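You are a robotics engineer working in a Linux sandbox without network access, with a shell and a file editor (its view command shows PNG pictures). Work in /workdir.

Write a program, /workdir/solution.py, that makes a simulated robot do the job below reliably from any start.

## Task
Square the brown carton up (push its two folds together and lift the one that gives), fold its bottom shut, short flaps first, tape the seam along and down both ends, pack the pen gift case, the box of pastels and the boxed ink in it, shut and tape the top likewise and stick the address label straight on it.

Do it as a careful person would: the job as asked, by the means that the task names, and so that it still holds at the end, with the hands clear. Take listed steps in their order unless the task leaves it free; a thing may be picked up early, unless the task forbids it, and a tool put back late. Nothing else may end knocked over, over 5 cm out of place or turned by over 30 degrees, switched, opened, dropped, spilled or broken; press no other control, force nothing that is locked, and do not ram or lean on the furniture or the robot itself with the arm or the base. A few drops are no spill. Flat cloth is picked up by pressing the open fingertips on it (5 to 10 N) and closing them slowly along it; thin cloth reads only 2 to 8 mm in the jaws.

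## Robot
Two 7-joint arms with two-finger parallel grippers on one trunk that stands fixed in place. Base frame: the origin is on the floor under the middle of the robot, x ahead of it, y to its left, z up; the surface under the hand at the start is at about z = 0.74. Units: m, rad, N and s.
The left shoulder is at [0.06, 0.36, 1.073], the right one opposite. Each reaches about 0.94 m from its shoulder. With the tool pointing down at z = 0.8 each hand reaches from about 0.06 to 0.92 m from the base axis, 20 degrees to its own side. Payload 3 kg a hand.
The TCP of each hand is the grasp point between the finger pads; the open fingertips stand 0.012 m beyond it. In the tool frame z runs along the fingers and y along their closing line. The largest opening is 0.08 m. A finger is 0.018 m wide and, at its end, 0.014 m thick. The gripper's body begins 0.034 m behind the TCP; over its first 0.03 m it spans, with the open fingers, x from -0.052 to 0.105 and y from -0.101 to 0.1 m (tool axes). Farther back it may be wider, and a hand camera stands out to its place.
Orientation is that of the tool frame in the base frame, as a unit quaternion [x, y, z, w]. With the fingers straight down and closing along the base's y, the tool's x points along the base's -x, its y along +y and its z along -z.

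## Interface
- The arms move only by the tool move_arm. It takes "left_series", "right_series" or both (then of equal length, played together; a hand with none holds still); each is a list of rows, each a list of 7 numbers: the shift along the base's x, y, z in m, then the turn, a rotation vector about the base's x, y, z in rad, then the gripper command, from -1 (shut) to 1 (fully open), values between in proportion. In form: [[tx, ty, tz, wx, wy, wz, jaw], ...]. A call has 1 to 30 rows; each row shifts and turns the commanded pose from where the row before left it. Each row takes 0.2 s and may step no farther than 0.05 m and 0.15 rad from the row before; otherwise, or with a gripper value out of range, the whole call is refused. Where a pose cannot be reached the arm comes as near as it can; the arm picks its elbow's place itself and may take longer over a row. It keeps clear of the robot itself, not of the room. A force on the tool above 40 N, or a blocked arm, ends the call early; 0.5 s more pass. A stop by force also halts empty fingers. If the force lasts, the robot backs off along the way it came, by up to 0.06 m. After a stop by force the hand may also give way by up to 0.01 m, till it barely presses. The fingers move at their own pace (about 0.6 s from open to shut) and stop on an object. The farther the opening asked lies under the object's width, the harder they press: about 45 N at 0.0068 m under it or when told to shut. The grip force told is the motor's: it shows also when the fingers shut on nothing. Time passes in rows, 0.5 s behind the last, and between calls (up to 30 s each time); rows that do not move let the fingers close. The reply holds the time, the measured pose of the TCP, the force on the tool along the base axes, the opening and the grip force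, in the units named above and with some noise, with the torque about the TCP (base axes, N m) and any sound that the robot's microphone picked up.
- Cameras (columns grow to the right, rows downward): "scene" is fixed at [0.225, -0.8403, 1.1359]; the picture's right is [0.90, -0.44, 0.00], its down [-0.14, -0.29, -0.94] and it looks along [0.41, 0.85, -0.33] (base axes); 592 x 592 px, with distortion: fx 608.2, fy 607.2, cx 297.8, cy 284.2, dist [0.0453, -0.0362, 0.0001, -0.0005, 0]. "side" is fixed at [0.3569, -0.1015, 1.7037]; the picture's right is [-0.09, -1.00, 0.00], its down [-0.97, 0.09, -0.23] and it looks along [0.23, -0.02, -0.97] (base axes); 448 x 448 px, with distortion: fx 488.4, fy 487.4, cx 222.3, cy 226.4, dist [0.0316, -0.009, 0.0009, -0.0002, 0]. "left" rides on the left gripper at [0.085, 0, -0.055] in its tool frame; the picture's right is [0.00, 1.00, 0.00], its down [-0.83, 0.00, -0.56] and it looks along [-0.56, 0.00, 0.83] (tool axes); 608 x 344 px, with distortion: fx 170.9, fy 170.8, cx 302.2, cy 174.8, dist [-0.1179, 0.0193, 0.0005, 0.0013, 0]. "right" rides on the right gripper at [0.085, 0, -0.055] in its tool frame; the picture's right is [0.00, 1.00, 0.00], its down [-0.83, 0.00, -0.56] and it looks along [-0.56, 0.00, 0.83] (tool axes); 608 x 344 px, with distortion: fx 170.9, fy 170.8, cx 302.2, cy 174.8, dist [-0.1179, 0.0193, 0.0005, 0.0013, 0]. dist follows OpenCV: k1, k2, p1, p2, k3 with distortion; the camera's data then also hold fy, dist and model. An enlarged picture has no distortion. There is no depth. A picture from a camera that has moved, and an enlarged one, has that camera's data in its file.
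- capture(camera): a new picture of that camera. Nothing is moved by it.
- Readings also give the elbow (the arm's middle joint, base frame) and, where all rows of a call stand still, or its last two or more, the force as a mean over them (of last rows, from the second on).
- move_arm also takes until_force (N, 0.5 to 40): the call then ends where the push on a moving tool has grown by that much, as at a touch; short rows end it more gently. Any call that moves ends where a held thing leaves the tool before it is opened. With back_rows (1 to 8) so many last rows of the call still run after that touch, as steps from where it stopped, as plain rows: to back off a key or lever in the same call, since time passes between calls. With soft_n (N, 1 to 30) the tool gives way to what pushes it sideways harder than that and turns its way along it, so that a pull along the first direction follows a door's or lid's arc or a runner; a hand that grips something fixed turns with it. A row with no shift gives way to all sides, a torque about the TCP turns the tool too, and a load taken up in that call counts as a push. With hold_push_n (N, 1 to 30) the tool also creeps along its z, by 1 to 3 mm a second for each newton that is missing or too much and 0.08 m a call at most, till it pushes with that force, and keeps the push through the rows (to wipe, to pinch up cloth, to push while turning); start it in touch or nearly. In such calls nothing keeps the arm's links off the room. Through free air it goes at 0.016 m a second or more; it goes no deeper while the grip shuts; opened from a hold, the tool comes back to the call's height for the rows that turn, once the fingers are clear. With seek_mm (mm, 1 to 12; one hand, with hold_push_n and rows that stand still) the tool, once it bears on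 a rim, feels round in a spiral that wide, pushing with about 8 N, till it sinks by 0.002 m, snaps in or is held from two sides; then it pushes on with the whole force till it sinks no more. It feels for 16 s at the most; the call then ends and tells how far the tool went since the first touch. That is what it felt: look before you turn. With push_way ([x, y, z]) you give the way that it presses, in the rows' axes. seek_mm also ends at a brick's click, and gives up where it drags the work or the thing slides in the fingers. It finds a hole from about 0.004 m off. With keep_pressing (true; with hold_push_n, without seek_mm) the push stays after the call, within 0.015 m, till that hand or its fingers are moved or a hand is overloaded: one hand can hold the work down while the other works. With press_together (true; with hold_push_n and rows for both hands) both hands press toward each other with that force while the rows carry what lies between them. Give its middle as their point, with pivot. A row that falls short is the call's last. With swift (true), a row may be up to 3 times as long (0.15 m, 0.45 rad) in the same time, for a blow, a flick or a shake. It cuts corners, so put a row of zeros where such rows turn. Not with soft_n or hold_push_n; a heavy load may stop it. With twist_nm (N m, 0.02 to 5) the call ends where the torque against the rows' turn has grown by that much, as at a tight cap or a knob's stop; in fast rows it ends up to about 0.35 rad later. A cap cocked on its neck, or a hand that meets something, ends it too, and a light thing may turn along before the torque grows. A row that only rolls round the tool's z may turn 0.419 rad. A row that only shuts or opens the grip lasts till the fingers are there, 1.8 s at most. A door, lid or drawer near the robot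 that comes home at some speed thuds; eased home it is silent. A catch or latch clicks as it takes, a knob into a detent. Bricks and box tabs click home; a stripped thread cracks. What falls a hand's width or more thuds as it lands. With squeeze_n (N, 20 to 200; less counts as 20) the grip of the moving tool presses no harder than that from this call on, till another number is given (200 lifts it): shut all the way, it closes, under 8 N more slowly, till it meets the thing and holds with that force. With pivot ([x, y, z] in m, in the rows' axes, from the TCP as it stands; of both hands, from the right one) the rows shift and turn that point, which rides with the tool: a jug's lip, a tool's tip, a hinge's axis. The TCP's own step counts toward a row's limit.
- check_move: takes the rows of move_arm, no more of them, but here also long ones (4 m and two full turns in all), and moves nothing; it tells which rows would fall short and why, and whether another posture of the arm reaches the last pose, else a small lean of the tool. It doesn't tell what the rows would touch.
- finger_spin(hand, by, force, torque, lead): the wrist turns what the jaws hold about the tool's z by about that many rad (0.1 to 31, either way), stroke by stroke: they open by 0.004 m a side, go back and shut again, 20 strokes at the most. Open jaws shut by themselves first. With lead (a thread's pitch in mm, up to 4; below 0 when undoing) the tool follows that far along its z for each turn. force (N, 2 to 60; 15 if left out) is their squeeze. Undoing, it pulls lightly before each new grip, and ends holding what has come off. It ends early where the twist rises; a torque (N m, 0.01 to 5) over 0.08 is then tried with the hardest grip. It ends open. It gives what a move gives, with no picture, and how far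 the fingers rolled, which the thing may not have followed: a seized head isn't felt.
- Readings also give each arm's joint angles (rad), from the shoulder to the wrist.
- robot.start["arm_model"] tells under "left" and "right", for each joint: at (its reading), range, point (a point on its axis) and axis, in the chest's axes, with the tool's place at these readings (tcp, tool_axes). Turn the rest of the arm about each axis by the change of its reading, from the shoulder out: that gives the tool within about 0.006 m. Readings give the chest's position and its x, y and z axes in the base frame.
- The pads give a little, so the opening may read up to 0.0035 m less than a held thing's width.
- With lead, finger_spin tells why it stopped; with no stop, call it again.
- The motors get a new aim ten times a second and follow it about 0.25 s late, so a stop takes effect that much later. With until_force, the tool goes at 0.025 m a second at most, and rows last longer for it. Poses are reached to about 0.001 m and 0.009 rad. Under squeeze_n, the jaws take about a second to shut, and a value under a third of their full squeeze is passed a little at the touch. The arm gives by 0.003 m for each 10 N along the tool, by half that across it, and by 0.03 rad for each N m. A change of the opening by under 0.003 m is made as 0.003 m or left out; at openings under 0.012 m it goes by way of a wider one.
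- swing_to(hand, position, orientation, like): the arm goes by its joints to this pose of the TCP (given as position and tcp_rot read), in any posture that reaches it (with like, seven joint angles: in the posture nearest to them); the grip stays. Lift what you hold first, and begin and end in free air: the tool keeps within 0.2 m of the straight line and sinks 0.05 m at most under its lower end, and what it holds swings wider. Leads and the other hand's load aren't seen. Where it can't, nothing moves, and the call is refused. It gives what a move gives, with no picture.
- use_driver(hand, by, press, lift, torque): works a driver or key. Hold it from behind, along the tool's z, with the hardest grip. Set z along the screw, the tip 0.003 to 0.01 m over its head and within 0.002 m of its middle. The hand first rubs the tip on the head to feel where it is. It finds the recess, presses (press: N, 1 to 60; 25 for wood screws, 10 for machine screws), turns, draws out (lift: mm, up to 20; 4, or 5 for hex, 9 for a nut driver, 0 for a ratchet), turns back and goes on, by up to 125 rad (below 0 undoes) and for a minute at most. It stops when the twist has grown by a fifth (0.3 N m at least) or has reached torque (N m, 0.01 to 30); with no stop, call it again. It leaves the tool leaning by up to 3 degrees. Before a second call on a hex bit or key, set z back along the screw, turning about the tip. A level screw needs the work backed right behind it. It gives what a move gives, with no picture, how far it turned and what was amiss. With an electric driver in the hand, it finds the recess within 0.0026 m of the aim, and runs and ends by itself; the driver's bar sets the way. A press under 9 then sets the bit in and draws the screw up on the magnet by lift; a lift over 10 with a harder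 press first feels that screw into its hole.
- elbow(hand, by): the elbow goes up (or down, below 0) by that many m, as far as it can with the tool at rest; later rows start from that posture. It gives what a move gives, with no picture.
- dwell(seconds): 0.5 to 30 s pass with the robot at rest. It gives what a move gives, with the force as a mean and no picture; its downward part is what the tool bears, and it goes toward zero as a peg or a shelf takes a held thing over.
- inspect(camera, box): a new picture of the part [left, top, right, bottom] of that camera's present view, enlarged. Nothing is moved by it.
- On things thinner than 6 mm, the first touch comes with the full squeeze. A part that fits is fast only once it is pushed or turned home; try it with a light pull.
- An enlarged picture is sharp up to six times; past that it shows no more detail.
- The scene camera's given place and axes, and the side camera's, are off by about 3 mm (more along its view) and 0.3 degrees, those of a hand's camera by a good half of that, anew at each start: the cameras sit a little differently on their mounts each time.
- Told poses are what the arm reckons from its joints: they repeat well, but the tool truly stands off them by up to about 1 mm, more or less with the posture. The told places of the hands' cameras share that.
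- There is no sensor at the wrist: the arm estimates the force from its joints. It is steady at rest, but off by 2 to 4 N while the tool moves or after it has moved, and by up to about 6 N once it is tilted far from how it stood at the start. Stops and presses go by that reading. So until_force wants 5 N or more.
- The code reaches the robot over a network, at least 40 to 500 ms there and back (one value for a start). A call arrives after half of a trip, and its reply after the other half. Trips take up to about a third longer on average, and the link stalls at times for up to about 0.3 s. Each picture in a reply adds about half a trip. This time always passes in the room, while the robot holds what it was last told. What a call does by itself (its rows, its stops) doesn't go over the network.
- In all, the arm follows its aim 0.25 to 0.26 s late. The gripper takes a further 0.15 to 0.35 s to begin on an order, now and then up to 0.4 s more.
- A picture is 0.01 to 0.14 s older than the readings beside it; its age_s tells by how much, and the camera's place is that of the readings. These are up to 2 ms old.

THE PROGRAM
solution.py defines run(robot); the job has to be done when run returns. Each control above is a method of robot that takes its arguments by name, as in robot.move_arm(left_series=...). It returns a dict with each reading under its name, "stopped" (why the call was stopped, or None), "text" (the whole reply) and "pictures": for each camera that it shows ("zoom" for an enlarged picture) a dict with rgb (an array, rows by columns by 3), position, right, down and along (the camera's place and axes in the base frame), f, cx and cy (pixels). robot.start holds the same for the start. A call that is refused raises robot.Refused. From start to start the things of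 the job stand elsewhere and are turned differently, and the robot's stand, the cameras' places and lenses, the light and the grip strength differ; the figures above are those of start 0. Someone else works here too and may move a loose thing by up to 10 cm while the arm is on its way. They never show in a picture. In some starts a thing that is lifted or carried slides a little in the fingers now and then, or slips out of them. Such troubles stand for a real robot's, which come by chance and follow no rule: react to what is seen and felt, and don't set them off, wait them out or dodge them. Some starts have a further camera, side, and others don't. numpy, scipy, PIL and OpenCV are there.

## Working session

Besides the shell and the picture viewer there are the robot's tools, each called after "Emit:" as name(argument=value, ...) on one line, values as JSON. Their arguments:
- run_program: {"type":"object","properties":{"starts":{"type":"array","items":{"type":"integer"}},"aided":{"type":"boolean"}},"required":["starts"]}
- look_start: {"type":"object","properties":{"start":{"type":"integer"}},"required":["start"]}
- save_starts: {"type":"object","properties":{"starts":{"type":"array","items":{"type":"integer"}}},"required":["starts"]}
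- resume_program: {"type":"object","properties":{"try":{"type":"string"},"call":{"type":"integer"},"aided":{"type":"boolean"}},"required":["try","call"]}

Start 0 reads:
time_s: 0.0
left_position: [0.6538, 0.1273, 1.0818]
left_tcp_rot: [0.0, 1.0, 0.0, 0.0]
left_contact_force: [0.0, 0.0, 0.0]
left_torque: [0.0, 0.0, 0.0]
left_opening: 0.0799
left_grasp_force: 0.2
left_joint angles: [0.326, 0.267, 0.052, 1.688, -0.016, 1.187, 0.384]
left_elbow: [0.213, 0.3041, 1.3559]
right_position: [0.4409, -0.2748, 1.0281]
right_tcp_rot: [0.0, 1.0, 0.0, 0.0]
right_contact_force: [0.0, 0.0, 0.0]
right_torque: [0.0, 0.0, 0.0]
right_opening: 0.0799
right_grasp_force: 0.1
right_joint angles: [0.115, -0.431, 0.103, 2.63, 0.054, 0.942, 0.178]
right_elbow: [0.002, -0.3581, 1.394]
chest position: [-0.0001, -0.0, 1.0732]
chest axes: [[1.0, 0.0, 0.0], [0.0, 1.0, 0.0], [0.0, 0.0, 1.0]]
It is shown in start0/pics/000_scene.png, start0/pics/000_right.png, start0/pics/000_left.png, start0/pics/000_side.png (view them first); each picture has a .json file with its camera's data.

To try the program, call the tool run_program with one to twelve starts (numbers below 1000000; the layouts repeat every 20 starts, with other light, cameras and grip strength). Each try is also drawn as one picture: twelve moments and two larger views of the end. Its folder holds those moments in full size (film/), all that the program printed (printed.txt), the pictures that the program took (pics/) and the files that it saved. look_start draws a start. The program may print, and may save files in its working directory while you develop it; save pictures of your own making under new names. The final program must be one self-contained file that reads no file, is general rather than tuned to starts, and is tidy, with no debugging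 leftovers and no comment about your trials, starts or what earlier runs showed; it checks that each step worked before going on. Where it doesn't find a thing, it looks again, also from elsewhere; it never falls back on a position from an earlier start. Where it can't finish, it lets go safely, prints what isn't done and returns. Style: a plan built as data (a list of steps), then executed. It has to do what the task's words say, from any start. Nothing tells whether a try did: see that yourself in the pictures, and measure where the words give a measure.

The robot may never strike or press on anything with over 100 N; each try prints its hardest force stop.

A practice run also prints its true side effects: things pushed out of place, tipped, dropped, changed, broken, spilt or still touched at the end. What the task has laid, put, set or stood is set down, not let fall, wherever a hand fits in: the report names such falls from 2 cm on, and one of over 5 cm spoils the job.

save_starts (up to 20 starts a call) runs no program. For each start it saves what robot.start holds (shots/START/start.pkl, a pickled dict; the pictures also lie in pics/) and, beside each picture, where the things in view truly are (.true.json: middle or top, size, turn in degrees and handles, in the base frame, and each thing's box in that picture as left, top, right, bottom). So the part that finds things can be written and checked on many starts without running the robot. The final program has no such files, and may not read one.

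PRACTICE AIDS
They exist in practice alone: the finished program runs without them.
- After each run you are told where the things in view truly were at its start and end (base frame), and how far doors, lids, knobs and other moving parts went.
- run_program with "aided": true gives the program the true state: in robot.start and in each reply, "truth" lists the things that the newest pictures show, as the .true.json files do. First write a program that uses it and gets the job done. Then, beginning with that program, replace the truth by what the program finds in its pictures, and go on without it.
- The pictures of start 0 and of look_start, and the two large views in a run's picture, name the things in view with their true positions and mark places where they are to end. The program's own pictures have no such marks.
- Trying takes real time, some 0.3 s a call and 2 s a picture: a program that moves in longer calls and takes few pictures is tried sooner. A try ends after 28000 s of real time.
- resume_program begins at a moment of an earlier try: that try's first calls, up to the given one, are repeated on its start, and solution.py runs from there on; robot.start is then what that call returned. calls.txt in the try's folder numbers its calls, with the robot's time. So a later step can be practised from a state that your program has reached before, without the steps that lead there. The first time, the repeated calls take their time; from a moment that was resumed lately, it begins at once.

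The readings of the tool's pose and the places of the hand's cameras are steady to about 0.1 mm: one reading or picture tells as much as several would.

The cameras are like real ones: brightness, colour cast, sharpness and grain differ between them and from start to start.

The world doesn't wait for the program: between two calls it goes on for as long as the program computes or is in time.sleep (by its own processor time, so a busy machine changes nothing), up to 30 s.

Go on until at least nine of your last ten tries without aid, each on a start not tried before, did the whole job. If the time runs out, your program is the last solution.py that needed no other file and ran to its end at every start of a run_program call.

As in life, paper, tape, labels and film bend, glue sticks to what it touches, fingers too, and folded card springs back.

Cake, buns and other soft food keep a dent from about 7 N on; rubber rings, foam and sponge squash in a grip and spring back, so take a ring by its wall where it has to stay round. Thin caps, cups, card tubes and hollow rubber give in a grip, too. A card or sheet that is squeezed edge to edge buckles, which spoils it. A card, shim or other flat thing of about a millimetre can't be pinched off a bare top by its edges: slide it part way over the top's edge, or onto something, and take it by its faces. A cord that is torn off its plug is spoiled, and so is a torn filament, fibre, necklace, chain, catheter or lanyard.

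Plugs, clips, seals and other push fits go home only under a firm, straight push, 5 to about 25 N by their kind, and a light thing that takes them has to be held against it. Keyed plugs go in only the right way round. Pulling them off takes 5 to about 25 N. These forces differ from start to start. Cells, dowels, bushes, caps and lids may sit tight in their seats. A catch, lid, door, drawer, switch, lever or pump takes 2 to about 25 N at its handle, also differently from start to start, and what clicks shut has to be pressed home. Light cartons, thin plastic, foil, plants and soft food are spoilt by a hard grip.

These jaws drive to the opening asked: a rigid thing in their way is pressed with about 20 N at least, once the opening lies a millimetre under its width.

```bash
cd /workdir; ls -laR . | head -100; nproc; free -g; python3 -V
```

```text
.:
total 16
drwxr-xr-x  4 agent agent 4096 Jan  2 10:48 .
drwxr-xr-x 22 root  root  4096 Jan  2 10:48 ..
drwxr-xr-x  2 agent agent 4096 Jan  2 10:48 pics
drwxr-xr-x  3 agent agent 4096 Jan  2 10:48 start0

./pics:
total 8
drwxr-xr-x 2 agent agent 4096 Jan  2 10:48 .
drwxr-xr-x 4 agent agent 4096 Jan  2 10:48 ..

./start0:
total 12
drwxr-xr-x 3 agent agent 4096 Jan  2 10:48 .
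drwxr-xr-x 4 agent agent 4096 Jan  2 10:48 ..
drwxr-xr-x 2 agent agent 4096 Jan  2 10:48 pics

./start0/pics:
total 1416
drwxr-xr-x 2 agent agent   4096 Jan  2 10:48 .
drwxr-xr-x 3 agent agent   4096 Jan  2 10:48 ..
-rw-r--r-- 1 agent agent    271 Jan  1  1970 000_left.json
-rw-r--r-- 1 agent agent 304184 Jan  1  1970 000_left.png
-rw-r--r-- 1 agent agent    276 Jan  1  1970 000_right.json
-rw-r--r-- 1 agent agent 288402 Jan  1  1970 000_right.png
-rw-r--r-- 1 agent agent    277 Jan  1  1970 000_scene.json
-rw-r--r-- 1 agent agent 491333 Jan  1  1970 000_scene.png
-rw-r--r-- 1 agent agent    273 Jan  1  1970 000_side.json
-rw-r--r-- 1 agent agent 334761 Jan  1  1970 000_side.png
2
               total        used        free      shared  buff/cache   available
Mem:               3           0           3           0           0           3
Swap:              0           0           0
Python 3.13.15
```

View /workdir/start0/pics/000_scene.png

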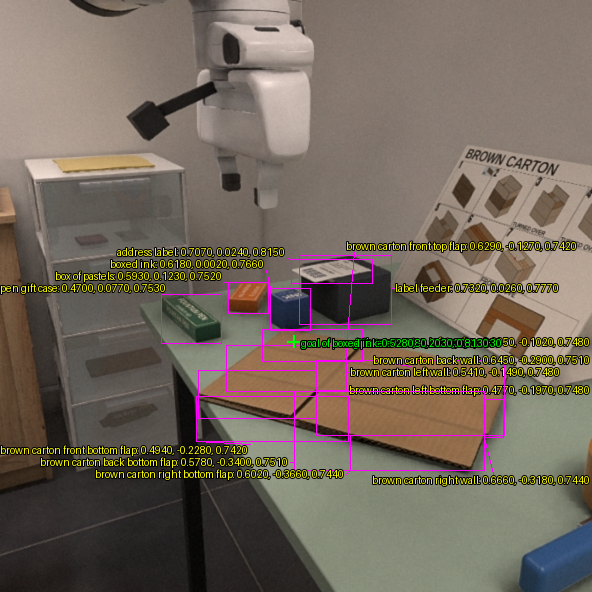

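View /workdir/start0/pics/000_side.png

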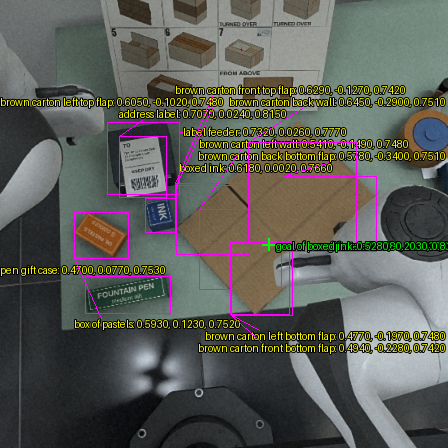

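View /workdir/start0/pics/000_left.png

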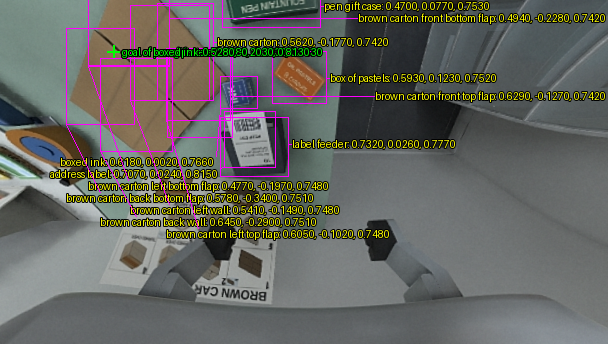

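View /workdir/start0/pics/000_right.png

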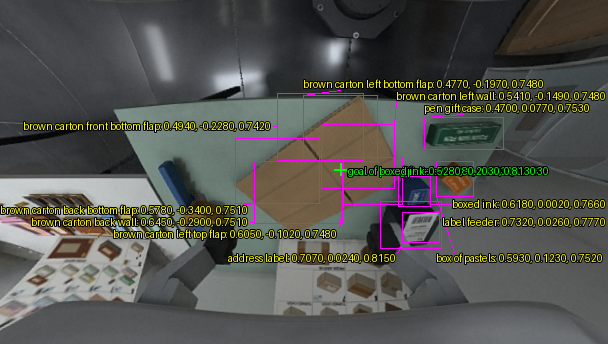

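Emit:
save_starts(starts=[0,1,2,3,4,5,6,7,8,9,10,11,12,13,14,15,16,17,18,19])

```text
shots/0: start.pkl, pics/000_scene.true.json, pics/000_right.true.json, pics/000_left.true.json, pics/000_side.true.json
shots/1: start.pkl, pics/000_scene.true.json, pics/000_right.true.json, pics/000_left.true.json, pics/000_side.true.json
shots/2: start.pkl, pics/000_scene.true.json, pics/000_right.true.json, pics/000_left.true.json, pics/000_side.true.json
shots/3: start.pkl, pics/000_scene.true.json, pics/000_right.true.json, pics/000_left.true.json, pics/000_side.true.json
shots/4: start.pkl, pics/000_scene.true.json, pics/000_right.true.json, pics/000_left.true.json, pics/000_side.true.json
shots/5: start.pkl, pics/000_scene.true.json, pics/000_right.true.json, pics/000_left.true.json, pics/000_side.true.json
shots/6: start.pkl, pics/000_scene.true.json, pics/000_right.true.json, pics/000_left.true.json, pics/000_side.true.json
shots/7: start.pkl, pics/000_scene.true.json, pics/000_right.true.json, pics/000_left.true.json, pics/000_side.true.json
shots/8: start.pkl, pics/000_scene.true.json, pics/000_right.true.json, pics/000_left.true.json, pics/000_side.true.json
shots/9: start.pkl, pics/000_scene.true.json, pics/000_right.true.json, pics/000_left.true.json, pics/000_side.true.json
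shots/10: start.pkl, pics/000_scene.true.json, pics/000_right.true.json, pics/000_left.true.json, pics/000_side.true.json
shots/11: start.pkl, pics/000_scene.true.json, pics/000_right.true.json, pics/000_left.true.json, pics/000_side.true.json
shots/12: start.pkl, pics/000_scene.true.json, pics/000_right.true.json, pics/000_left.true.json, pics/000_side.true.json
shots/13: start.pkl, pics/000_scene.true.json, pics/000_right.true.json, pics/000_left.true.json, pics/000_side.true.json
shots/14: start.pkl, pics/000_scene.true.json, pics/000_right.true.json, pics/000_left.true.json, pics/000_side.true.json
shots/15: start.pkl, pics/000_scene.true.json, pics/000_right.true.json, pics/000_left.true.json, pics/000_side.true.json
shots/16: start.pkl, pics/000_scene.true.json, pics/000_right.true.json, pics/000_left.true.json, pics/000_side.true.json
shots/17: start.pkl, pics/000_scene.true.json, pics/000_right.true.json, pics/000_left.true.json, pics/000_side.true.json
shots/18: start.pkl, pics/000_scene.true.json, pics/000_right.true.json, pics/000_left.true.json, pics/000_side.true.json
shots/19: start.pkl, pics/000_scene.true.json, pics/000_right.true.json, pics/000_left.true.json, pics/000_side.true.json
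```

```bash
cd /workdir; cat start0/pics/*.json; ls -R shots | head -40
```

```text
{"position": [0.5684, 0.1255, 1.1357], "right": [-0.0011, 1.0, -0.0009], "down": [0.827, 0.0014, 0.5622], "along": [0.5622, -0.0002, -0.827], "f": 170.9, "cx": 302.2, "cy": 174.8, "fy": 170.8, "dist": [-0.1179, 0.0193, 0.0005, 0.0013, 0], "model": "radial", "age_s": 0.1}{"position": [0.3575, -0.2745, 1.0834], "right": [-0.0002, 1.0, -0.0009], "down": [0.8277, 0.0007, 0.5612], "along": [0.5612, -0.0006, -0.8277], "f": 170.9, "cx": 302.2, "cy": 174.8, "fy": 170.8, "dist": [-0.1179, 0.0193, 0.0005, 0.0013, 0], "model": "radial", "age_s": 0.085}{"position": [0.225, -0.8403, 1.1359], "right": [0.8996, -0.4368, 0.0], "down": [-0.1432, -0.2948, -0.9448], "along": [0.4127, 0.8499, -0.3278], "f": 608.2, "cx": 297.8, "cy": 284.2, "fy": 607.2, "dist": [0.0453, -0.0362, 0.0001, -0.0005, 0], "model": "radial", "age_s": 0.085}{"position": [0.3569, -0.1015, 1.7037], "right": [-0.0934, -0.9956, 0.0], "down": [-0.9677, 0.0908, -0.235], "along": [0.234, -0.022, -0.972], "f": 488.4, "cx": 222.3, "cy": 226.4, "fy": 487.4, "dist": [0.0316, -0.009, 0.0009, -0.0002, 0], "model": "radial", "age_s": 0.08}shots:
0
1
10
11
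12
13
14
15
16
17
18
19
2
3
4
5
6
7
8
9

shots/0:
pics
start.pkl

shots/0/pics:
000_left.json
000_left.png
000_left.true.json
000_right.json
000_right.png
000_right.true.json
000_scene.json
000_scene.png
000_scene.true.json
000_side.json
000_side.png
000_side.true.json
```

```bash
cd /workdir; cat shots/0/pics/000_side.true.json; echo; echo; cat shots/0/pics/000_scene.true.json; python3 -c "
import pickle
d=pickle.load(open('shots/0/start.pkl','rb'))
for k,v in d.items():
    if k!='pictures': print(k, v)
for k,v in d['pictures'].items(): print(k,{a:b for a,b in v.items() if a!='rgb'})
"
```

```text
{"time_s": 0.0, "things": [{"name": "brown carton", "centre": [0.562, -0.177, 0.742], "size": [0.21, 0.096, 0.004], "yaw": -53.0, "tilt": 0, "foot_top_z": [0.74, 0.743]}, {"name": "pen gift case", "centre": [0.47, 0.077, 0.753], "size": [0.155, 0.042, 0.026], "yaw": -85.0, "tilt": 0, "foot_top_z": [0.74, 0.766], "box": [85, 276, 170, 313]}, {"name": "brown carton inside", "top": [0.528, -0.203, 0.813], "size": [0.198, 0.128], "yaw": -53.0}, {"name": "box of pastels", "centre": [0.593, 0.123, 0.752], "size": [0.092, 0.052, 0.024], "yaw": 54.0, "tilt": 0, "foot_top_z": [0.74, 0.764], "box": [74, 212, 128, 258]}, {"name": "boxed ink", "centre": [0.618, 0.002, 0.766], "size": [0.048, 0.048, 0.052], "yaw": -173.0, "tilt": 0, "foot_top_z": [0.74, 0.792], "box": [145, 198, 175, 232]}, {"name": "address label", "centre": [0.707, 0.024, 0.815], "size": [0.076, 0.114, 0.0], "yaw": -85.0, "tilt": 0, "foot_top_z": [0.814, 0.816], "box": [119, 136, 166, 197]}, {"name": "brown carton left bottom flap", "centre": [0.477, -0.197, 0.748], "handles": [[0.468, -0.231, 0.749]], "moves": "turns", "axis": [0.6, -0.8, 0.03], "pivot": [0.505, -0.176, 0.748], "now": 0.0, "shut_open": [90.0, 0.0], "box":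 [230, 242, 289, 314]}, {"name": "brown carton front bottom flap", "centre": [0.494, -0.228, 0.742], "handles": [[0.452, -0.217, 0.742]], "moves": "turns", "axis": [-0.6, 0.8, 0.0], "pivot": [0.523, -0.206, 0.742], "now": 0.0, "shut_open": [90.0, 0.0], "box": [231, 242, 292, 315]}, {"name": "brown carton back bottom flap", "centre": [0.578, -0.34, 0.751], "handles": [[0.576, -0.383, 0.751]], "moves": "turns", "axis": [0.6, -0.8, 0.0], "pivot": [0.607, -0.318, 0.751], "now": 0.0, "shut_open": [90.0, 0.0], "box": [283, 176, 376, 251]}, {"name": "brown carton left wall", "centre": [0.541, -0.149, 0.748], "moves": "turns", "axis": [-0.8, -0.6, 0.0], "pivot": [0.583, -0.205, 0.749], "now": 2.0, "shut_open": [90.0, 0.0], "box": [199, 209, 281, 289]}, {"name": "label feeder", "centre": [0.732, 0.026, 0.777], "size": [0.12, 0.118, 0.075], "yaw": -85.0, "tilt": 0, "foot_top_z": [0.74, 0.815], "box": [107, 122, 179, 194]}, {"name": "brown carton right bottom flap", "centre": [0.602, -0.366, 0.744], "handles": [[0.567, -0.364, 0.743]], "moves": "turns", "axis": [-0.6, 0.8, -0.03], "pivot": [0.631, -0.344, 0.744], "now": -0.0, "shut_open": [90.0, 0.0]}, {"name": "brown carton back wall", "centre": [0.645, -0.29, 0.751], "moves": "turns", "axis": [-0.8, -0.6, 0.0], "pivot": [0.708, -0.374, 0.749], "now": 178.0, "shut_open": [90.0, 0.0], "box": [248, 142, 356, 243]}, {"name": "brown carton right wall", "centre": [0.666, -0.318, 0.744], "moves": "turns", "axis": [-0.8, -0.6, 0.0], "pivot": [0.624, -0.262, 0.743], "now": 2.0, "shut_open": [90.0, 0.0]}, {"name": "brown carton left top flap", "centre": [0.605, -0.102, 0.748], "handles": [[0.627, -0.085, 0.748]], "moves": "turns", "axis": [-0.6, 0.8, -0.03], "pivot": [0.576, -0.123, 0.748], "now": 0.0, "shut_open": [90.0, 0.0], "box": [176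, 185, 249, 254]}, {"name": "brown carton front top flap", "centre": [0.629, -0.127, 0.742], "handles": [[0.651, -0.111, 0.742]], "moves": "turns", "axis": [0.6, -0.8, 0.0], "pivot": [0.6, -0.149, 0.742], "now": 0.0, "shut_open": [90.0, 0.0], "box": [175, 183, 249, 245]}]}

{"time_s": 0.0, "things": [{"name": "brown carton", "centre": [0.562, -0.177, 0.742], "size": [0.21, 0.096, 0.004], "yaw": -53.0, "tilt": 0, "foot_top_z": [0.74, 0.743]}, {"name": "pen gift case", "centre": [0.47, 0.077, 0.753], "size": [0.155, 0.042, 0.026], "yaw": -85.0, "tilt": 0, "foot_top_z": [0.74, 0.766], "box": [161, 294, 221, 343]}, {"name": "brown carton inside", "top": [0.528, -0.203, 0.813], "size": [0.198, 0.128], "yaw": -53.0}, {"name": "box of pastels", "centre": [0.593, 0.123, 0.752], "size": [0.092, 0.052, 0.024], "yaw": 54.0, "tilt": 0, "foot_top_z": [0.74, 0.764], "box": [228, 282, 268, 313]}, {"name": "boxed ink", "centre": [0.618, 0.002, 0.766], "size": [0.048, 0.048, 0.052], "yaw": -173.0, "tilt": 0, "foot_top_z": [0.74, 0.792], "box": [270, 288, 310, 330]}, {"name": "address label", "centre": [0.707, 0.024, 0.815], "size": [0.076, 0.114, 0.0], "yaw": -85.0, "tilt": 0, "foot_top_z": [0.814, 0.816], "box": [291, 259, 372, 283]}, {"name": "brown carton left bottom flap", "centre": [0.477, -0.197, 0.748], "handles": [[0.468, -0.231, 0.749]], "moves": "turns", "axis": [0.6, -0.8, 0.03], "pivot": [0.505, -0.176, 0.748], "now": 0.0, "shut_open": [90.0, 0.0], "box": [198, 370, 316, 418]}, {"name": "brown carton front bottom flap", "centre": [0.494, -0.228, 0.742], "handles": [[0.452, -0.217, 0.742]], "moves": "turns", "axis": [-0.6, 0.8, 0.0], "pivot": [0.523, -0.206, 0.742], "now": 0.0, "shut_open": [90.0, 0.0], "box": [196, 396, 348, 441]}, {"name": "brown carton back bottom flap", "centre":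 [0.578, -0.34, 0.751], "handles": [[0.576, -0.383, 0.751]], "moves": "turns", "axis": [0.6, -0.8, 0.0], "pivot": [0.607, -0.318, 0.751], "now": 0.0, "shut_open": [90.0, 0.0], "box": [294, 391, 484, 470]}, {"name": "brown carton left wall", "centre": [0.541, -0.149, 0.748], "moves": "turns", "axis": [-0.8, -0.6, 0.0], "pivot": [0.583, -0.205, 0.749], "now": 2.0, "shut_open": [90.0, 0.0], "box": [226, 345, 346, 391]}, {"name": "label feeder", "centre": [0.732, 0.026, 0.777], "size": [0.12, 0.118, 0.075], "yaw": -85.0, "tilt": 0, "foot_top_z": [0.74, 0.815], "box": [299, 255, 391, 324]}, {"name": "brown carton right bottom flap", "centre": [0.602, -0.366, 0.744], "handles": [[0.567, -0.364, 0.743]], "moves": "turns", "axis": [-0.6, 0.8, -0.03], "pivot": [0.631, -0.344, 0.744], "now": -0.0, "shut_open": [90.0, 0.0], "box": [350, 435, 484, 470]}, {"name": "brown carton back wall", "centre": [0.645, -0.29, 0.751], "moves": "turns", "axis": [-0.8, -0.6, 0.0], "pivot": [0.708, -0.374, 0.749], "now": 178.0, "shut_open": [90.0, 0.0], "box": [316, 360, 504, 435]}, {"name": "brown carton right wall", "centre": [0.666, -0.318, 0.744], "moves": "turns", "axis": [-0.8, -0.6, 0.0], "pivot": [0.624, -0.262, 0.743], "now": 2.0, "shut_open": [90.0, 0.0], "box": [484, 399, 503, 437]}, {"name": "brown carton left top flap", "centre": [0.605, -0.102, 0.748], "handles": [[0.627, -0.085, 0.748]], "moves": "turns", "axis": [-0.6, 0.8, -0.03], "pivot": [0.576, -0.123, 0.748], "now": 0.0, "shut_open": [90.0, 0.0], "box": [262, 329, 362, 361]}, {"name": "brown carton front top flap", "centre": [0.629, -0.127, 0.742], "handles": [[0.651, -0.111, 0.742]], "moves": "turns", "axis": [0.6, -0.8, 0.0], "pivot": [0.6, -0.149, 0.742], "now": 0.0, "shut_open": [90.0, 0.0], "box": [346, 346, 362, 360]}]}stopped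 None
text time_s: 0.0
left_position: [0.6538, 0.1273, 1.0818]
left_tcp_rot: [0.0, 1.0, 0.0, 0.0]
left_contact_force: [0.0, 0.0, 0.0]
left_torque: [0.0, 0.0, 0.0]
left_opening: 0.0799
left_grasp_force: 0.2
left_joint angles: [0.326, 0.267, 0.052, 1.688, -0.016, 1.187, 0.384]
left_elbow: [0.213, 0.3041, 1.3559]
right_position: [0.4409, -0.2748, 1.0281]
right_tcp_rot: [0.0, 1.0, 0.0, 0.0]
right_contact_force: [0.0, 0.0, 0.0]
right_torque: [0.0, 0.0, 0.0]
right_opening: 0.0799
right_grasp_force: 0.1
right_joint angles: [0.115, -0.431, 0.103, 2.63, 0.054, 0.942, 0.178]
right_elbow: [0.002, -0.3581, 1.394]
chest position: [-0.0001, -0.0, 1.0732]
chest axes: [[1.0, 0.0, 0.0], [0.0, 1.0, 0.0], [0.0, 0.0, 1.0]]
time_s 0.0
left_position [0.6538, 0.1273, 1.0818]
left_tcp_rot [0.0, 1.0, 0.0, 0.0]
left_contact_force [0.0, 0.0, 0.0]
left_torque [0.0, 0.0, 0.0]
left_opening 0.0799
left_grasp_force 0.2
left_joint angles [0.326, 0.267, 0.052, 1.688, -0.016, 1.187, 0.384]
left_elbow [0.213, 0.3041, 1.3559]
right_position [0.4409, -0.2748, 1.0281]
right_tcp_rot [0.0, 1.0, 0.0, 0.0]
right_contact_force [0.0, 0.0, 0.0]
right_torque [0.0, 0.0, 0.0]
right_opening 0.0799
right_grasp_force 0.1
right_joint angles [0.115, -0.431, 0.103, 2.63, 0.054, 0.942, 0.178]
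right_elbow [0.002, -0.3581, 1.394]
chest position [-0.0001, -0.0, 1.0732]
chest axes [[1.0, 0.0, 0.0], [0.0, 1.0, 0.0], [0.0, 0.0, 1.0]]
arm_model {'left': {'at': [0.32655, 0.26721, 0.05288, 1.68738, -0.01536, 1.18682, 0.38362], 'range': [[-2.86234, 2.86234], [-1.72788, 1.72788], [-2.86234, 2.86234], [0.10472, 3.03687], [-2.86234, 2.86234], [-0.57596, 3.12414], [-3.64774, 2.07694]], 'point': [[0.06, 0.36, 0.0], [0.06, 0.36, 0.0], [0.139, 0.3332, 0.3048], [0.2129, 0.3036, 0.283], [0.5723, 0.1601, 0.2159], [0.5723, 0.1601, 0.2159], [0.654, 0.1272, 0.1089]], 'axis': [[0.0, 0.0, -1.0], [0.3208, 0.9471, 0.0], [-0.2502, 0.0847, -0.9645], [0.3686, 0.9295, -0.014], [-0.8601, 0.3468, 0.3741], [0.374, 0.9274, 0.0003], [-0.0006, -0.0001, 1.0]], 'slides': [False, False, False, False, False, False, False], 'tcp': [0.654, 0.1272, 0.0089], 'tool_axes': [[-1.0, -0.0003, -0.0006], [-0.0003, 1.0, 0.0001], [0.0006, 0.0001, -1.0]]}, 'right': {'at': [0.11502, -0.43145, 0.10367, 2.62969, 0.05358, 0.94265, 0.1782], 'range': [[-2.86234, 2.86234], [-1.72788, 1.72788], [-2.86234, 2.86234], [0.10472, 3.03687], [-2.86234, 2.86234], [-0.57596, 3.12414], [-3.64774, 2.07694]], 'point': [[0.06, -0.36, 0.0], [0.06, -0.36, 0.0], [-0.0713, -0.3752, 0.287], [0.0018, -0.3581, 0.3214], [0.3544, -0.2903, 0.1621], [0.3544, -0.2903, 0.1621], [0.4409, -0.2748, 0.0551]], 'axis': [[0.0, 0.0, 1.0], [-0.1148, 0.9934, 0.0], [-0.4155, -0.048, 0.9083], [-0.2075, 0.9773, -0.0433], [0.796, 0.143, -0.5882], [-0.1768, 0.9843, 0.0001], [-0.0006, 0.0, -1.0]], 'slides': [False, False, False, False, False, False, False], 'tcp': [0.4408, -0.2748, -0.0449], 'tool_axes': [[-1.0, 0.0006, 0.0006], [0.0006, 1.0, 0.0], [-0.0006, 0.0, -1.0]]}}
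scene {'position': array([ 0.225 , -0.8403,  1.1359]), 'right': array([ 0.8996, -0.4368,  0.    ]), 'down': array([-0.1432, -0.2948, -0.9448]), 'along': array([ 0.4127,  0.8499, -0.3278]), 'f': 608.2, 'cx': 297.8, 'cy': 284.2, 'fy': 607.2, 'dist': array([ 0.0453, -0.0362,  0.0001, -0.0005,  0.    ]), 'model': 'radial', 'age_s': 0.085}
right {'position': array([ 0.3575, -0.2745,  1.0834]), 'right': array([-2.e-04,  1.e+00, -9.e-04]), 'down': array([8.277e-01, 7.000e-04, 5.612e-01]), 'along': array([ 5.612e-01, -6.000e-04, -8.277e-01]), 'f': 170.9, 'cx': 302.2, 'cy': 174.8, 'fy': 170.8, 'dist': array([-0.1179,  0.0193,  0.0005,  0.0013,  0.    ]), 'model': 'radial', 'age_s': 0.085}
left {'position': array([0.5684, 0.1255, 1.1357]), 'right': array([-1.1e-03,  1.0e+00, -9.0e-04]), 'down': array([0.827 , 0.0014, 0.5622]), 'along': array([ 5.622e-01, -2.000e-04, -8.270e-01]), 'f': 170.9, 'cx': 302.2, 'cy': 174.8, 'fy': 170.8, 'dist': array([-0.1179,  0.0193,  0.0005,  0.0013,  0.    ]), 'model': 'radial', 'age_s': 0.1}
side {'position': array([ 0.3569, -0.1015,  1.7037]), 'right': array([-0.0934, -0.9956,  0.    ]), 'down': array([-0.9677,  0.0908, -0.235 ]), 'along': array([ 0.234, -0.022, -0.972]), 'f': 488.4, 'cx': 222.3, 'cy': 226.4, 'fy': 487.4, 'dist': array([ 0.0316, -0.009 ,  0.0009, -0.0002,  0.    ]), 'model': 'radial', 'age_s': 0.08}
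```

```bash
cd /workdir; mkdir -p tmp; cat > tmp/mont.py <<'E'
import pickle, numpy as np, cv2, json, glob
from PIL import Image
for cam,sc,cols in (('scene',0.68,5),('side',0.9,5),('right',0.8,4)):
    ims=[]
    for s in range(20):
        d=pickle.load(open(f'shots/{s}/start.pkl','rb'))
        if cam in d['pictures']:
            im=d['pictures'][cam]['rgb'].copy()
            im=cv2.resize(im,None,fx=sc,fy=sc,interpolation=cv2.INTER_AREA)
            cv2.putText(im,str(s),(5,25),0,0.9,(255,255,0),2)
            ims.append(im)
        
    print(cam,len(ims),set(i.shape for i in ims))
    h=max(i.shape[0] for i in ims); w=max(i.shape[1] for i in ims)
    rows=(len(ims)+cols-1)//cols
    M=np.zeros((rows*h,cols*w,3),np.uint8)
    for k,im in enumerate(ims):
        M[k//cols*h:k//cols*h+im.shape[0],k%cols*w:k%cols*w+im.shape[1]]=im
    Image.fromarray(M).save(f'tmp/m_{cam}.png')
E
python3 tmp/mont.py
python3 - <<'E'
import json,glob
for s in range(20):
    T={}
    for f in glob.glob(f'/workdir/shots/{s}/pics/*.true.json'):
        for t in json.load(open(f))['things']: T[t['name']]=t
    print('---',s)
    for n,t in T.items():
        if 'flap' in n or 'wall' in n: continue
        print('  ',n,t.get('centre',t.get('top')),t['size'],t['yaw'])
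E
```

```text
scene 20 {(403, 403, 3)}
side 20 {(403, 403, 3)}
right 20 {(275, 486, 3)}
--- 0
   brown carton [0.562, -0.177, 0.742] [0.21, 0.096, 0.004] -53.0
   pen gift case [0.47, 0.077, 0.753] [0.155, 0.042, 0.026] -85.0
   brown carton inside [0.528, -0.203, 0.813] [0.198, 0.128] -53.0
   box of pastels [0.593, 0.123, 0.752] [0.092, 0.052, 0.024] 54.0
   boxed ink [0.618, 0.002, 0.766] [0.048, 0.048, 0.052] -173.0
   address label [0.707, 0.024, 0.815] [0.076, 0.114, 0.0] -85.0
   label feeder [0.732, 0.026, 0.777] [0.12, 0.118, 0.075] -85.0
--- 1
   brown carton [0.506, -0.248, 0.742] [0.21, 0.096, 0.004] -97.0
   pen gift case [0.371, 0.056, 0.753] [0.155, 0.042, 0.026] 68.0
   brown carton inside [0.464, -0.243, 0.813] [0.198, 0.128] -97.0
   box of pastels [0.488, -0.074, 0.752] [0.092, 0.052, 0.024] 26.0
   boxed ink [0.612, -0.114, 0.766] [0.048, 0.048, 0.052] 92.0
   address label [0.552, 0.049, 0.815] [0.076, 0.114, 0.0] -82.0
   label feeder [0.577, 0.053, 0.777] [0.12, 0.118, 0.075] -82.0
   blue tape gun [0.542, -0.615, 0.769] [0.307, 0.125, 0.058] 4.0
--- 2
   brown carton [0.498, -0.164, 0.742] [0.21, 0.096, 0.004] -10.0
   pen gift case [0.446, 0.208, 0.753] [0.155, 0.042, 0.026] -87.0
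   brown carton inside [0.491, -0.206, 0.813] [0.198, 0.128] -10.0
   box of pastels [0.551, 0.182, 0.752] [0.092, 0.052, 0.024] -108.0
   boxed ink [0.595, 0.031, 0.766] [0.048, 0.048, 0.052] 36.0
   address label [0.723, 0.154, 0.815] [0.076, 0.114, 0.0] -76.0
   blue tape gun [0.59, -0.398, 0.769] [0.307, 0.125, 0.058] -3.0
--- 3
   brown carton [0.556, -0.184, 0.742] [0.21, 0.096, 0.004] -110.0
   pen gift case [0.381, 0.051, 0.753] [0.155, 0.042, 0.026] -110.0
   brown carton inside [0.516, -0.169, 0.813] [0.198, 0.128] -110.0
   box of pastels [0.541, 0.152, 0.752] [0.092, 0.052, 0.024] 157.0
   boxed ink [0.476, 0.026, 0.766] [0.048, 0.048, 0.052] 99.0
   address label [0.605, 0.022, 0.815] [0.076, 0.114, 0.0] -84.0
   label feeder [0.631, 0.024, 0.777] [0.12, 0.118, 0.075] -84.0
--- 4
   pen gift case [0.399, 0.021, 0.753] [0.155, 0.042, 0.026] -98.0
   brown carton inside [0.38, -0.194, 0.813] [0.198, 0.128] -80.0
   box of pastels [0.507, 0.076, 0.752] [0.092, 0.052, 0.024] -27.0
   boxed ink [0.508, -0.016, 0.766] [0.048, 0.048, 0.052] -173.0
   address label [0.667, 0.051, 0.815] [0.076, 0.114, 0.0] -112.0
   carton leaflet [0.739, -0.288, 0.873] [0.42, 0.193, 0.265] -88.0
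   blue tape gun [0.603, -0.584, 0.769] [0.307, 0.125, 0.058] 0.0
--- 5
   brown carton [0.465, -0.071, 0.742] [0.21, 0.096, 0.004] -88.0
   pen gift case [0.317, 0.183, 0.753] [0.155, 0.042, 0.026] -91.0
   brown carton inside [0.423, -0.073, 0.813] [0.198, 0.128] -88.0
   box of pastels [0.425, 0.191, 0.752] [0.092, 0.052, 0.024] 80.0
   boxed ink [0.478, 0.093, 0.766] [0.048, 0.048, 0.052] -159.0
   address label [0.592, 0.166, 0.815] [0.076, 0.114, 0.0] -56.0
   carton leaflet [0.784, -0.177, 0.873] [0.42, 0.193, 0.265] -88.0
   label feeder [0.613, 0.18, 0.777] [0.12, 0.118, 0.075] -56.0
   blue tape gun [0.497, -0.409, 0.769] [0.307, 0.125, 0.058] 18.0
--- 6
   brown carton [0.614, -0.208, 0.742] [0.21, 0.096, 0.004] -105.0
   pen gift case [0.483, 0.102, 0.753] [0.155, 0.042, 0.026] 59.0
   brown carton inside [0.574, -0.197, 0.813] [0.198, 0.128] -105.0
   box of pastels [0.601, 0.02, 0.752] [0.092, 0.052, 0.024] -100.0
   boxed ink [0.462, -0.033, 0.766] [0.048, 0.048, 0.052] -167.0
   address label [0.692, 0.084, 0.815] [0.076, 0.114, 0.0] -94.0
   label feeder [0.718, 0.082, 0.777] [0.12, 0.118, 0.075] -94.0
   blue tape gun [0.705, -0.547, 0.769] [0.307, 0.125, 0.058] -3.0
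--- 7
   brown carton [0.44, -0.12, 0.742] [0.21, 0.096, 0.004] -90.0
   pen gift case [0.35, 0.125, 0.753] [0.155, 0.042, 0.026] -93.0
   brown carton inside [0.398, -0.12, 0.813] [0.198, 0.128] -90.0
   box of pastels [0.454, 0.168, 0.752] [0.092, 0.052, 0.024] -32.0
   boxed ink [0.462, 0.046, 0.766] [0.048, 0.048, 0.052] -64.0
   address label [0.56, 0.15, 0.815] [0.076, 0.114, 0.0] -90.0
   label feeder [0.586, 0.15, 0.777] [0.12, 0.118, 0.075] -90.0
   carton leaflet [0.784, -0.19, 0.873] [0.42, 0.193, 0.265] -90.0
--- 8
   brown carton [0.458, -0.239, 0.742] [0.21, 0.096, 0.004] -46.0
   pen gift case [0.364, -0.022, 0.753] [0.155, 0.042, 0.026] -94.0
   brown carton inside [0.428, -0.268, 0.813] [0.198, 0.128] -46.0
   box of pastels [0.491, 0.041, 0.752] [0.092, 0.052, 0.024] 95.0
   boxed ink [0.459, -0.058, 0.766] [0.048, 0.048, 0.052] 24.0
   address label [0.612, 0.059, 0.815] [0.076, 0.114, 0.0] -87.0
   label feeder [0.638, 0.061, 0.777] [0.12, 0.118, 0.075] -87.0
--- 9
   brown carton [0.54, -0.17, 0.742] [0.21, 0.096, 0.004] -90.0
   pen gift case [0.45, 0.075, 0.753] [0.155, 0.042, 0.026] -93.0
   brown carton inside [0.498, -0.17, 0.813] [0.198, 0.128] -90.0
   box of pastels [0.563, 0.166, 0.752] [0.092, 0.052, 0.024] -178.0
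   boxed ink [0.54, 0.01, 0.766] [0.048, 0.048, 0.052] -84.0
   address label [0.66, 0.1, 0.815] [0.076, 0.114, 0.0] -90.0
--- 10
   brown carton [0.471, -0.139, 0.742] [0.21, 0.096, 0.004] -96.0
   pen gift case [0.321, 0.082, 0.753] [0.155, 0.042, 0.026] -116.0
   brown carton inside [0.429, -0.135, 0.813] [0.198, 0.128] -96.0
   box of pastels [0.496, 0.192, 0.752] [0.092, 0.052, 0.024] -91.0
   boxed ink [0.496, 0.05, 0.766] [0.048, 0.048, 0.052] -5.0
   address label [0.572, 0.111, 0.815] [0.076, 0.114, 0.0] -91.0
   label feeder [0.598, 0.111, 0.777] [0.12, 0.118, 0.075] -91.0
   carton leaflet [0.79, -0.174, 0.873] [0.42, 0.193, 0.265] -85.0
--- 11
   brown carton [0.57, -0.264, 0.742] [0.21, 0.096, 0.004] -91.0
   pen gift case [0.44, 0.055, 0.753] [0.155, 0.042, 0.026] -104.0
   brown carton inside [0.528, -0.264, 0.813] [0.198, 0.128] -91.0
   box of pastels [0.556, 0.069, 0.752] [0.092, 0.052, 0.024] -92.0
   boxed ink [0.537, -0.065, 0.766] [0.048, 0.048, 0.052] 165.0
   address label [0.647, 0.003, 0.815] [0.076, 0.114, 0.0] -104.0
   label feeder [0.672, -0.004, 0.777] [0.12, 0.118, 0.075] -104.0
--- 12
   brown carton [0.485, -0.092, 0.742] [0.21, 0.096, 0.004] -88.0
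   pen gift case [0.374, 0.213, 0.753] [0.155, 0.042, 0.026] -95.0
   brown carton inside [0.443, -0.094, 0.813] [0.198, 0.128] -88.0
   box of pastels [0.483, 0.235, 0.752] [0.092, 0.052, 0.024] -71.0
   boxed ink [0.561, 0.119, 0.766] [0.048, 0.048, 0.052] -131.0
   address label [0.645, 0.208, 0.815] [0.076, 0.114, 0.0] -87.0
   label feeder [0.671, 0.209, 0.777] [0.12, 0.118, 0.075] -87.0
--- 13
   brown carton [0.525, -0.314, 0.742] [0.21, 0.096, 0.004] -65.0
   pen gift case [0.425, -0.044, 0.753] [0.155, 0.042, 0.026] -80.0
   brown carton inside [0.487, -0.331, 0.813] [0.198, 0.128] -65.0
   box of pastels [0.574, -0.042, 0.752] [0.092, 0.052, 0.024] 88.0
   boxed ink [0.659, -0.128, 0.766] [0.048, 0.048, 0.052] -26.0
   address label [0.673, 0.021, 0.815] [0.076, 0.114, 0.0] -101.0
   label feeder [0.698, 0.016, 0.777] [0.12, 0.118, 0.075] -101.0
--- 14
   brown carton [0.601, -0.124, 0.742] [0.21, 0.096, 0.004] -120.0
   pen gift case [0.475, 0.101, 0.753] [0.155, 0.042, 0.026] -102.0
   brown carton inside [0.564, -0.103, 0.813] [0.198, 0.128] -120.0
   box of pastels [0.612, 0.072, 0.752] [0.092, 0.052, 0.024] -55.0
   boxed ink [0.759, -0.057, 0.766] [0.048, 0.048, 0.052] -30.0
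   address label [0.738, 0.1, 0.815] [0.076, 0.114, 0.0] -85.0
   label feeder [0.763, 0.102, 0.777] [0.12, 0.118, 0.075] -85.0
   blue tape gun [0.654, -0.514, 0.769] [0.307, 0.125, 0.058] 18.0
--- 15
   brown carton [0.477, -0.254, 0.742] [0.21, 0.096, 0.004] -92.0
   pen gift case [0.391, 0.054, 0.753] [0.155, 0.042, 0.026] -81.0
   brown carton inside [0.435, -0.253, 0.813] [0.198, 0.128] -92.0
   box of pastels [0.493, 0.088, 0.752] [0.092, 0.052, 0.024] -50.0
   boxed ink [0.499, -0.033, 0.766] [0.048, 0.048, 0.052] 167.0
   address label [0.676, 0.021, 0.815] [0.076, 0.114, 0.0] -76.0
   blue tape gun [0.609, -0.6, 0.769] [0.307, 0.125, 0.058] 2.0
   label feeder [0.702, 0.027, 0.777] [0.12, 0.118, 0.075] -76.0
   carton leaflet [0.791, -0.285, 0.873] [0.42, 0.193, 0.265] -90.0
--- 16
   brown carton [0.59, -0.17, 0.742] [0.21, 0.096, 0.004] -90.0
   pen gift case [0.5, 0.075, 0.753] [0.155, 0.042, 0.026] -93.0
   brown carton inside [0.548, -0.17, 0.813] [0.198, 0.128] -90.0
   box of pastels [0.595, 0.125, 0.752] [0.092, 0.052, 0.024] -86.0
   boxed ink [0.63, 0.029, 0.766] [0.048, 0.048, 0.052] 76.0
   address label [0.71, 0.1, 0.815] [0.076, 0.114, 0.0] -90.0
   label feeder [0.736, 0.1, 0.777] [0.12, 0.118, 0.075] -90.0
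--- 17
   brown carton [0.51, -0.223, 0.742] [0.21, 0.096, 0.004] -117.0
   pen gift case [0.316, 0.003, 0.753] [0.155, 0.042, 0.026] 113.0
   brown carton inside [0.473, -0.204, 0.813] [0.198, 0.128] -117.0
   box of pastels [0.434, 0.07, 0.752] [0.092, 0.052, 0.024] 14.0
   boxed ink [0.429, -0.049, 0.766] [0.048, 0.048, 0.052] -176.0
   address label [0.599, 0.057, 0.815] [0.076, 0.114, 0.0] -82.0
   label feeder [0.625, 0.061, 0.777] [0.12, 0.118, 0.075] -82.0
   blue tape gun [0.474, -0.591, 0.769] [0.307, 0.125, 0.058] 12.0
   carton leaflet [0.818, -0.315, 0.873] [0.42, 0.193, 0.265] -91.0
--- 18
   brown carton [0.47, -0.25, 0.742] [0.21, 0.096, 0.004] -70.0
   pen gift case [0.425, -0.03, 0.753] [0.155, 0.042, 0.026] 113.0
   brown carton inside [0.431, -0.265, 0.813] [0.198, 0.128] -70.0
   box of pastels [0.526, 0.071, 0.752] [0.092, 0.052, 0.024] -79.0
   boxed ink [0.629, -0.166, 0.766] [0.048, 0.048, 0.052] -23.0
   address label [0.615, 0.013, 0.815] [0.076, 0.114, 0.0] -94.0
   label feeder [0.641, 0.012, 0.777] [0.12, 0.118, 0.075] -94.0
   blue tape gun [0.591, -0.622, 0.769] [0.307, 0.125, 0.058] 15.0
--- 19
   brown carton [0.582, -0.252, 0.742] [0.21, 0.096, 0.004] -124.0
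   pen gift case [0.419, 0.047, 0.753] [0.155, 0.042, 0.026] 96.0
   brown carton inside [0.548, -0.228, 0.813] [0.198, 0.128] -124.0
   box of pastels [0.516, 0.018, 0.752] [0.092, 0.052, 0.024] 66.0
   boxed ink [0.653, -0.063, 0.766] [0.048, 0.048, 0.052] 116.0
   address label [0.658, 0.081, 0.815] [0.076, 0.114, 0.0] -89.0
   label feeder [0.684, 0.081, 0.777] [0.12, 0.118, 0.075] -89.0
   blue tape gun [0.565, -0.566, 0.769] [0.307, 0.125, 0.058] 23.0
```

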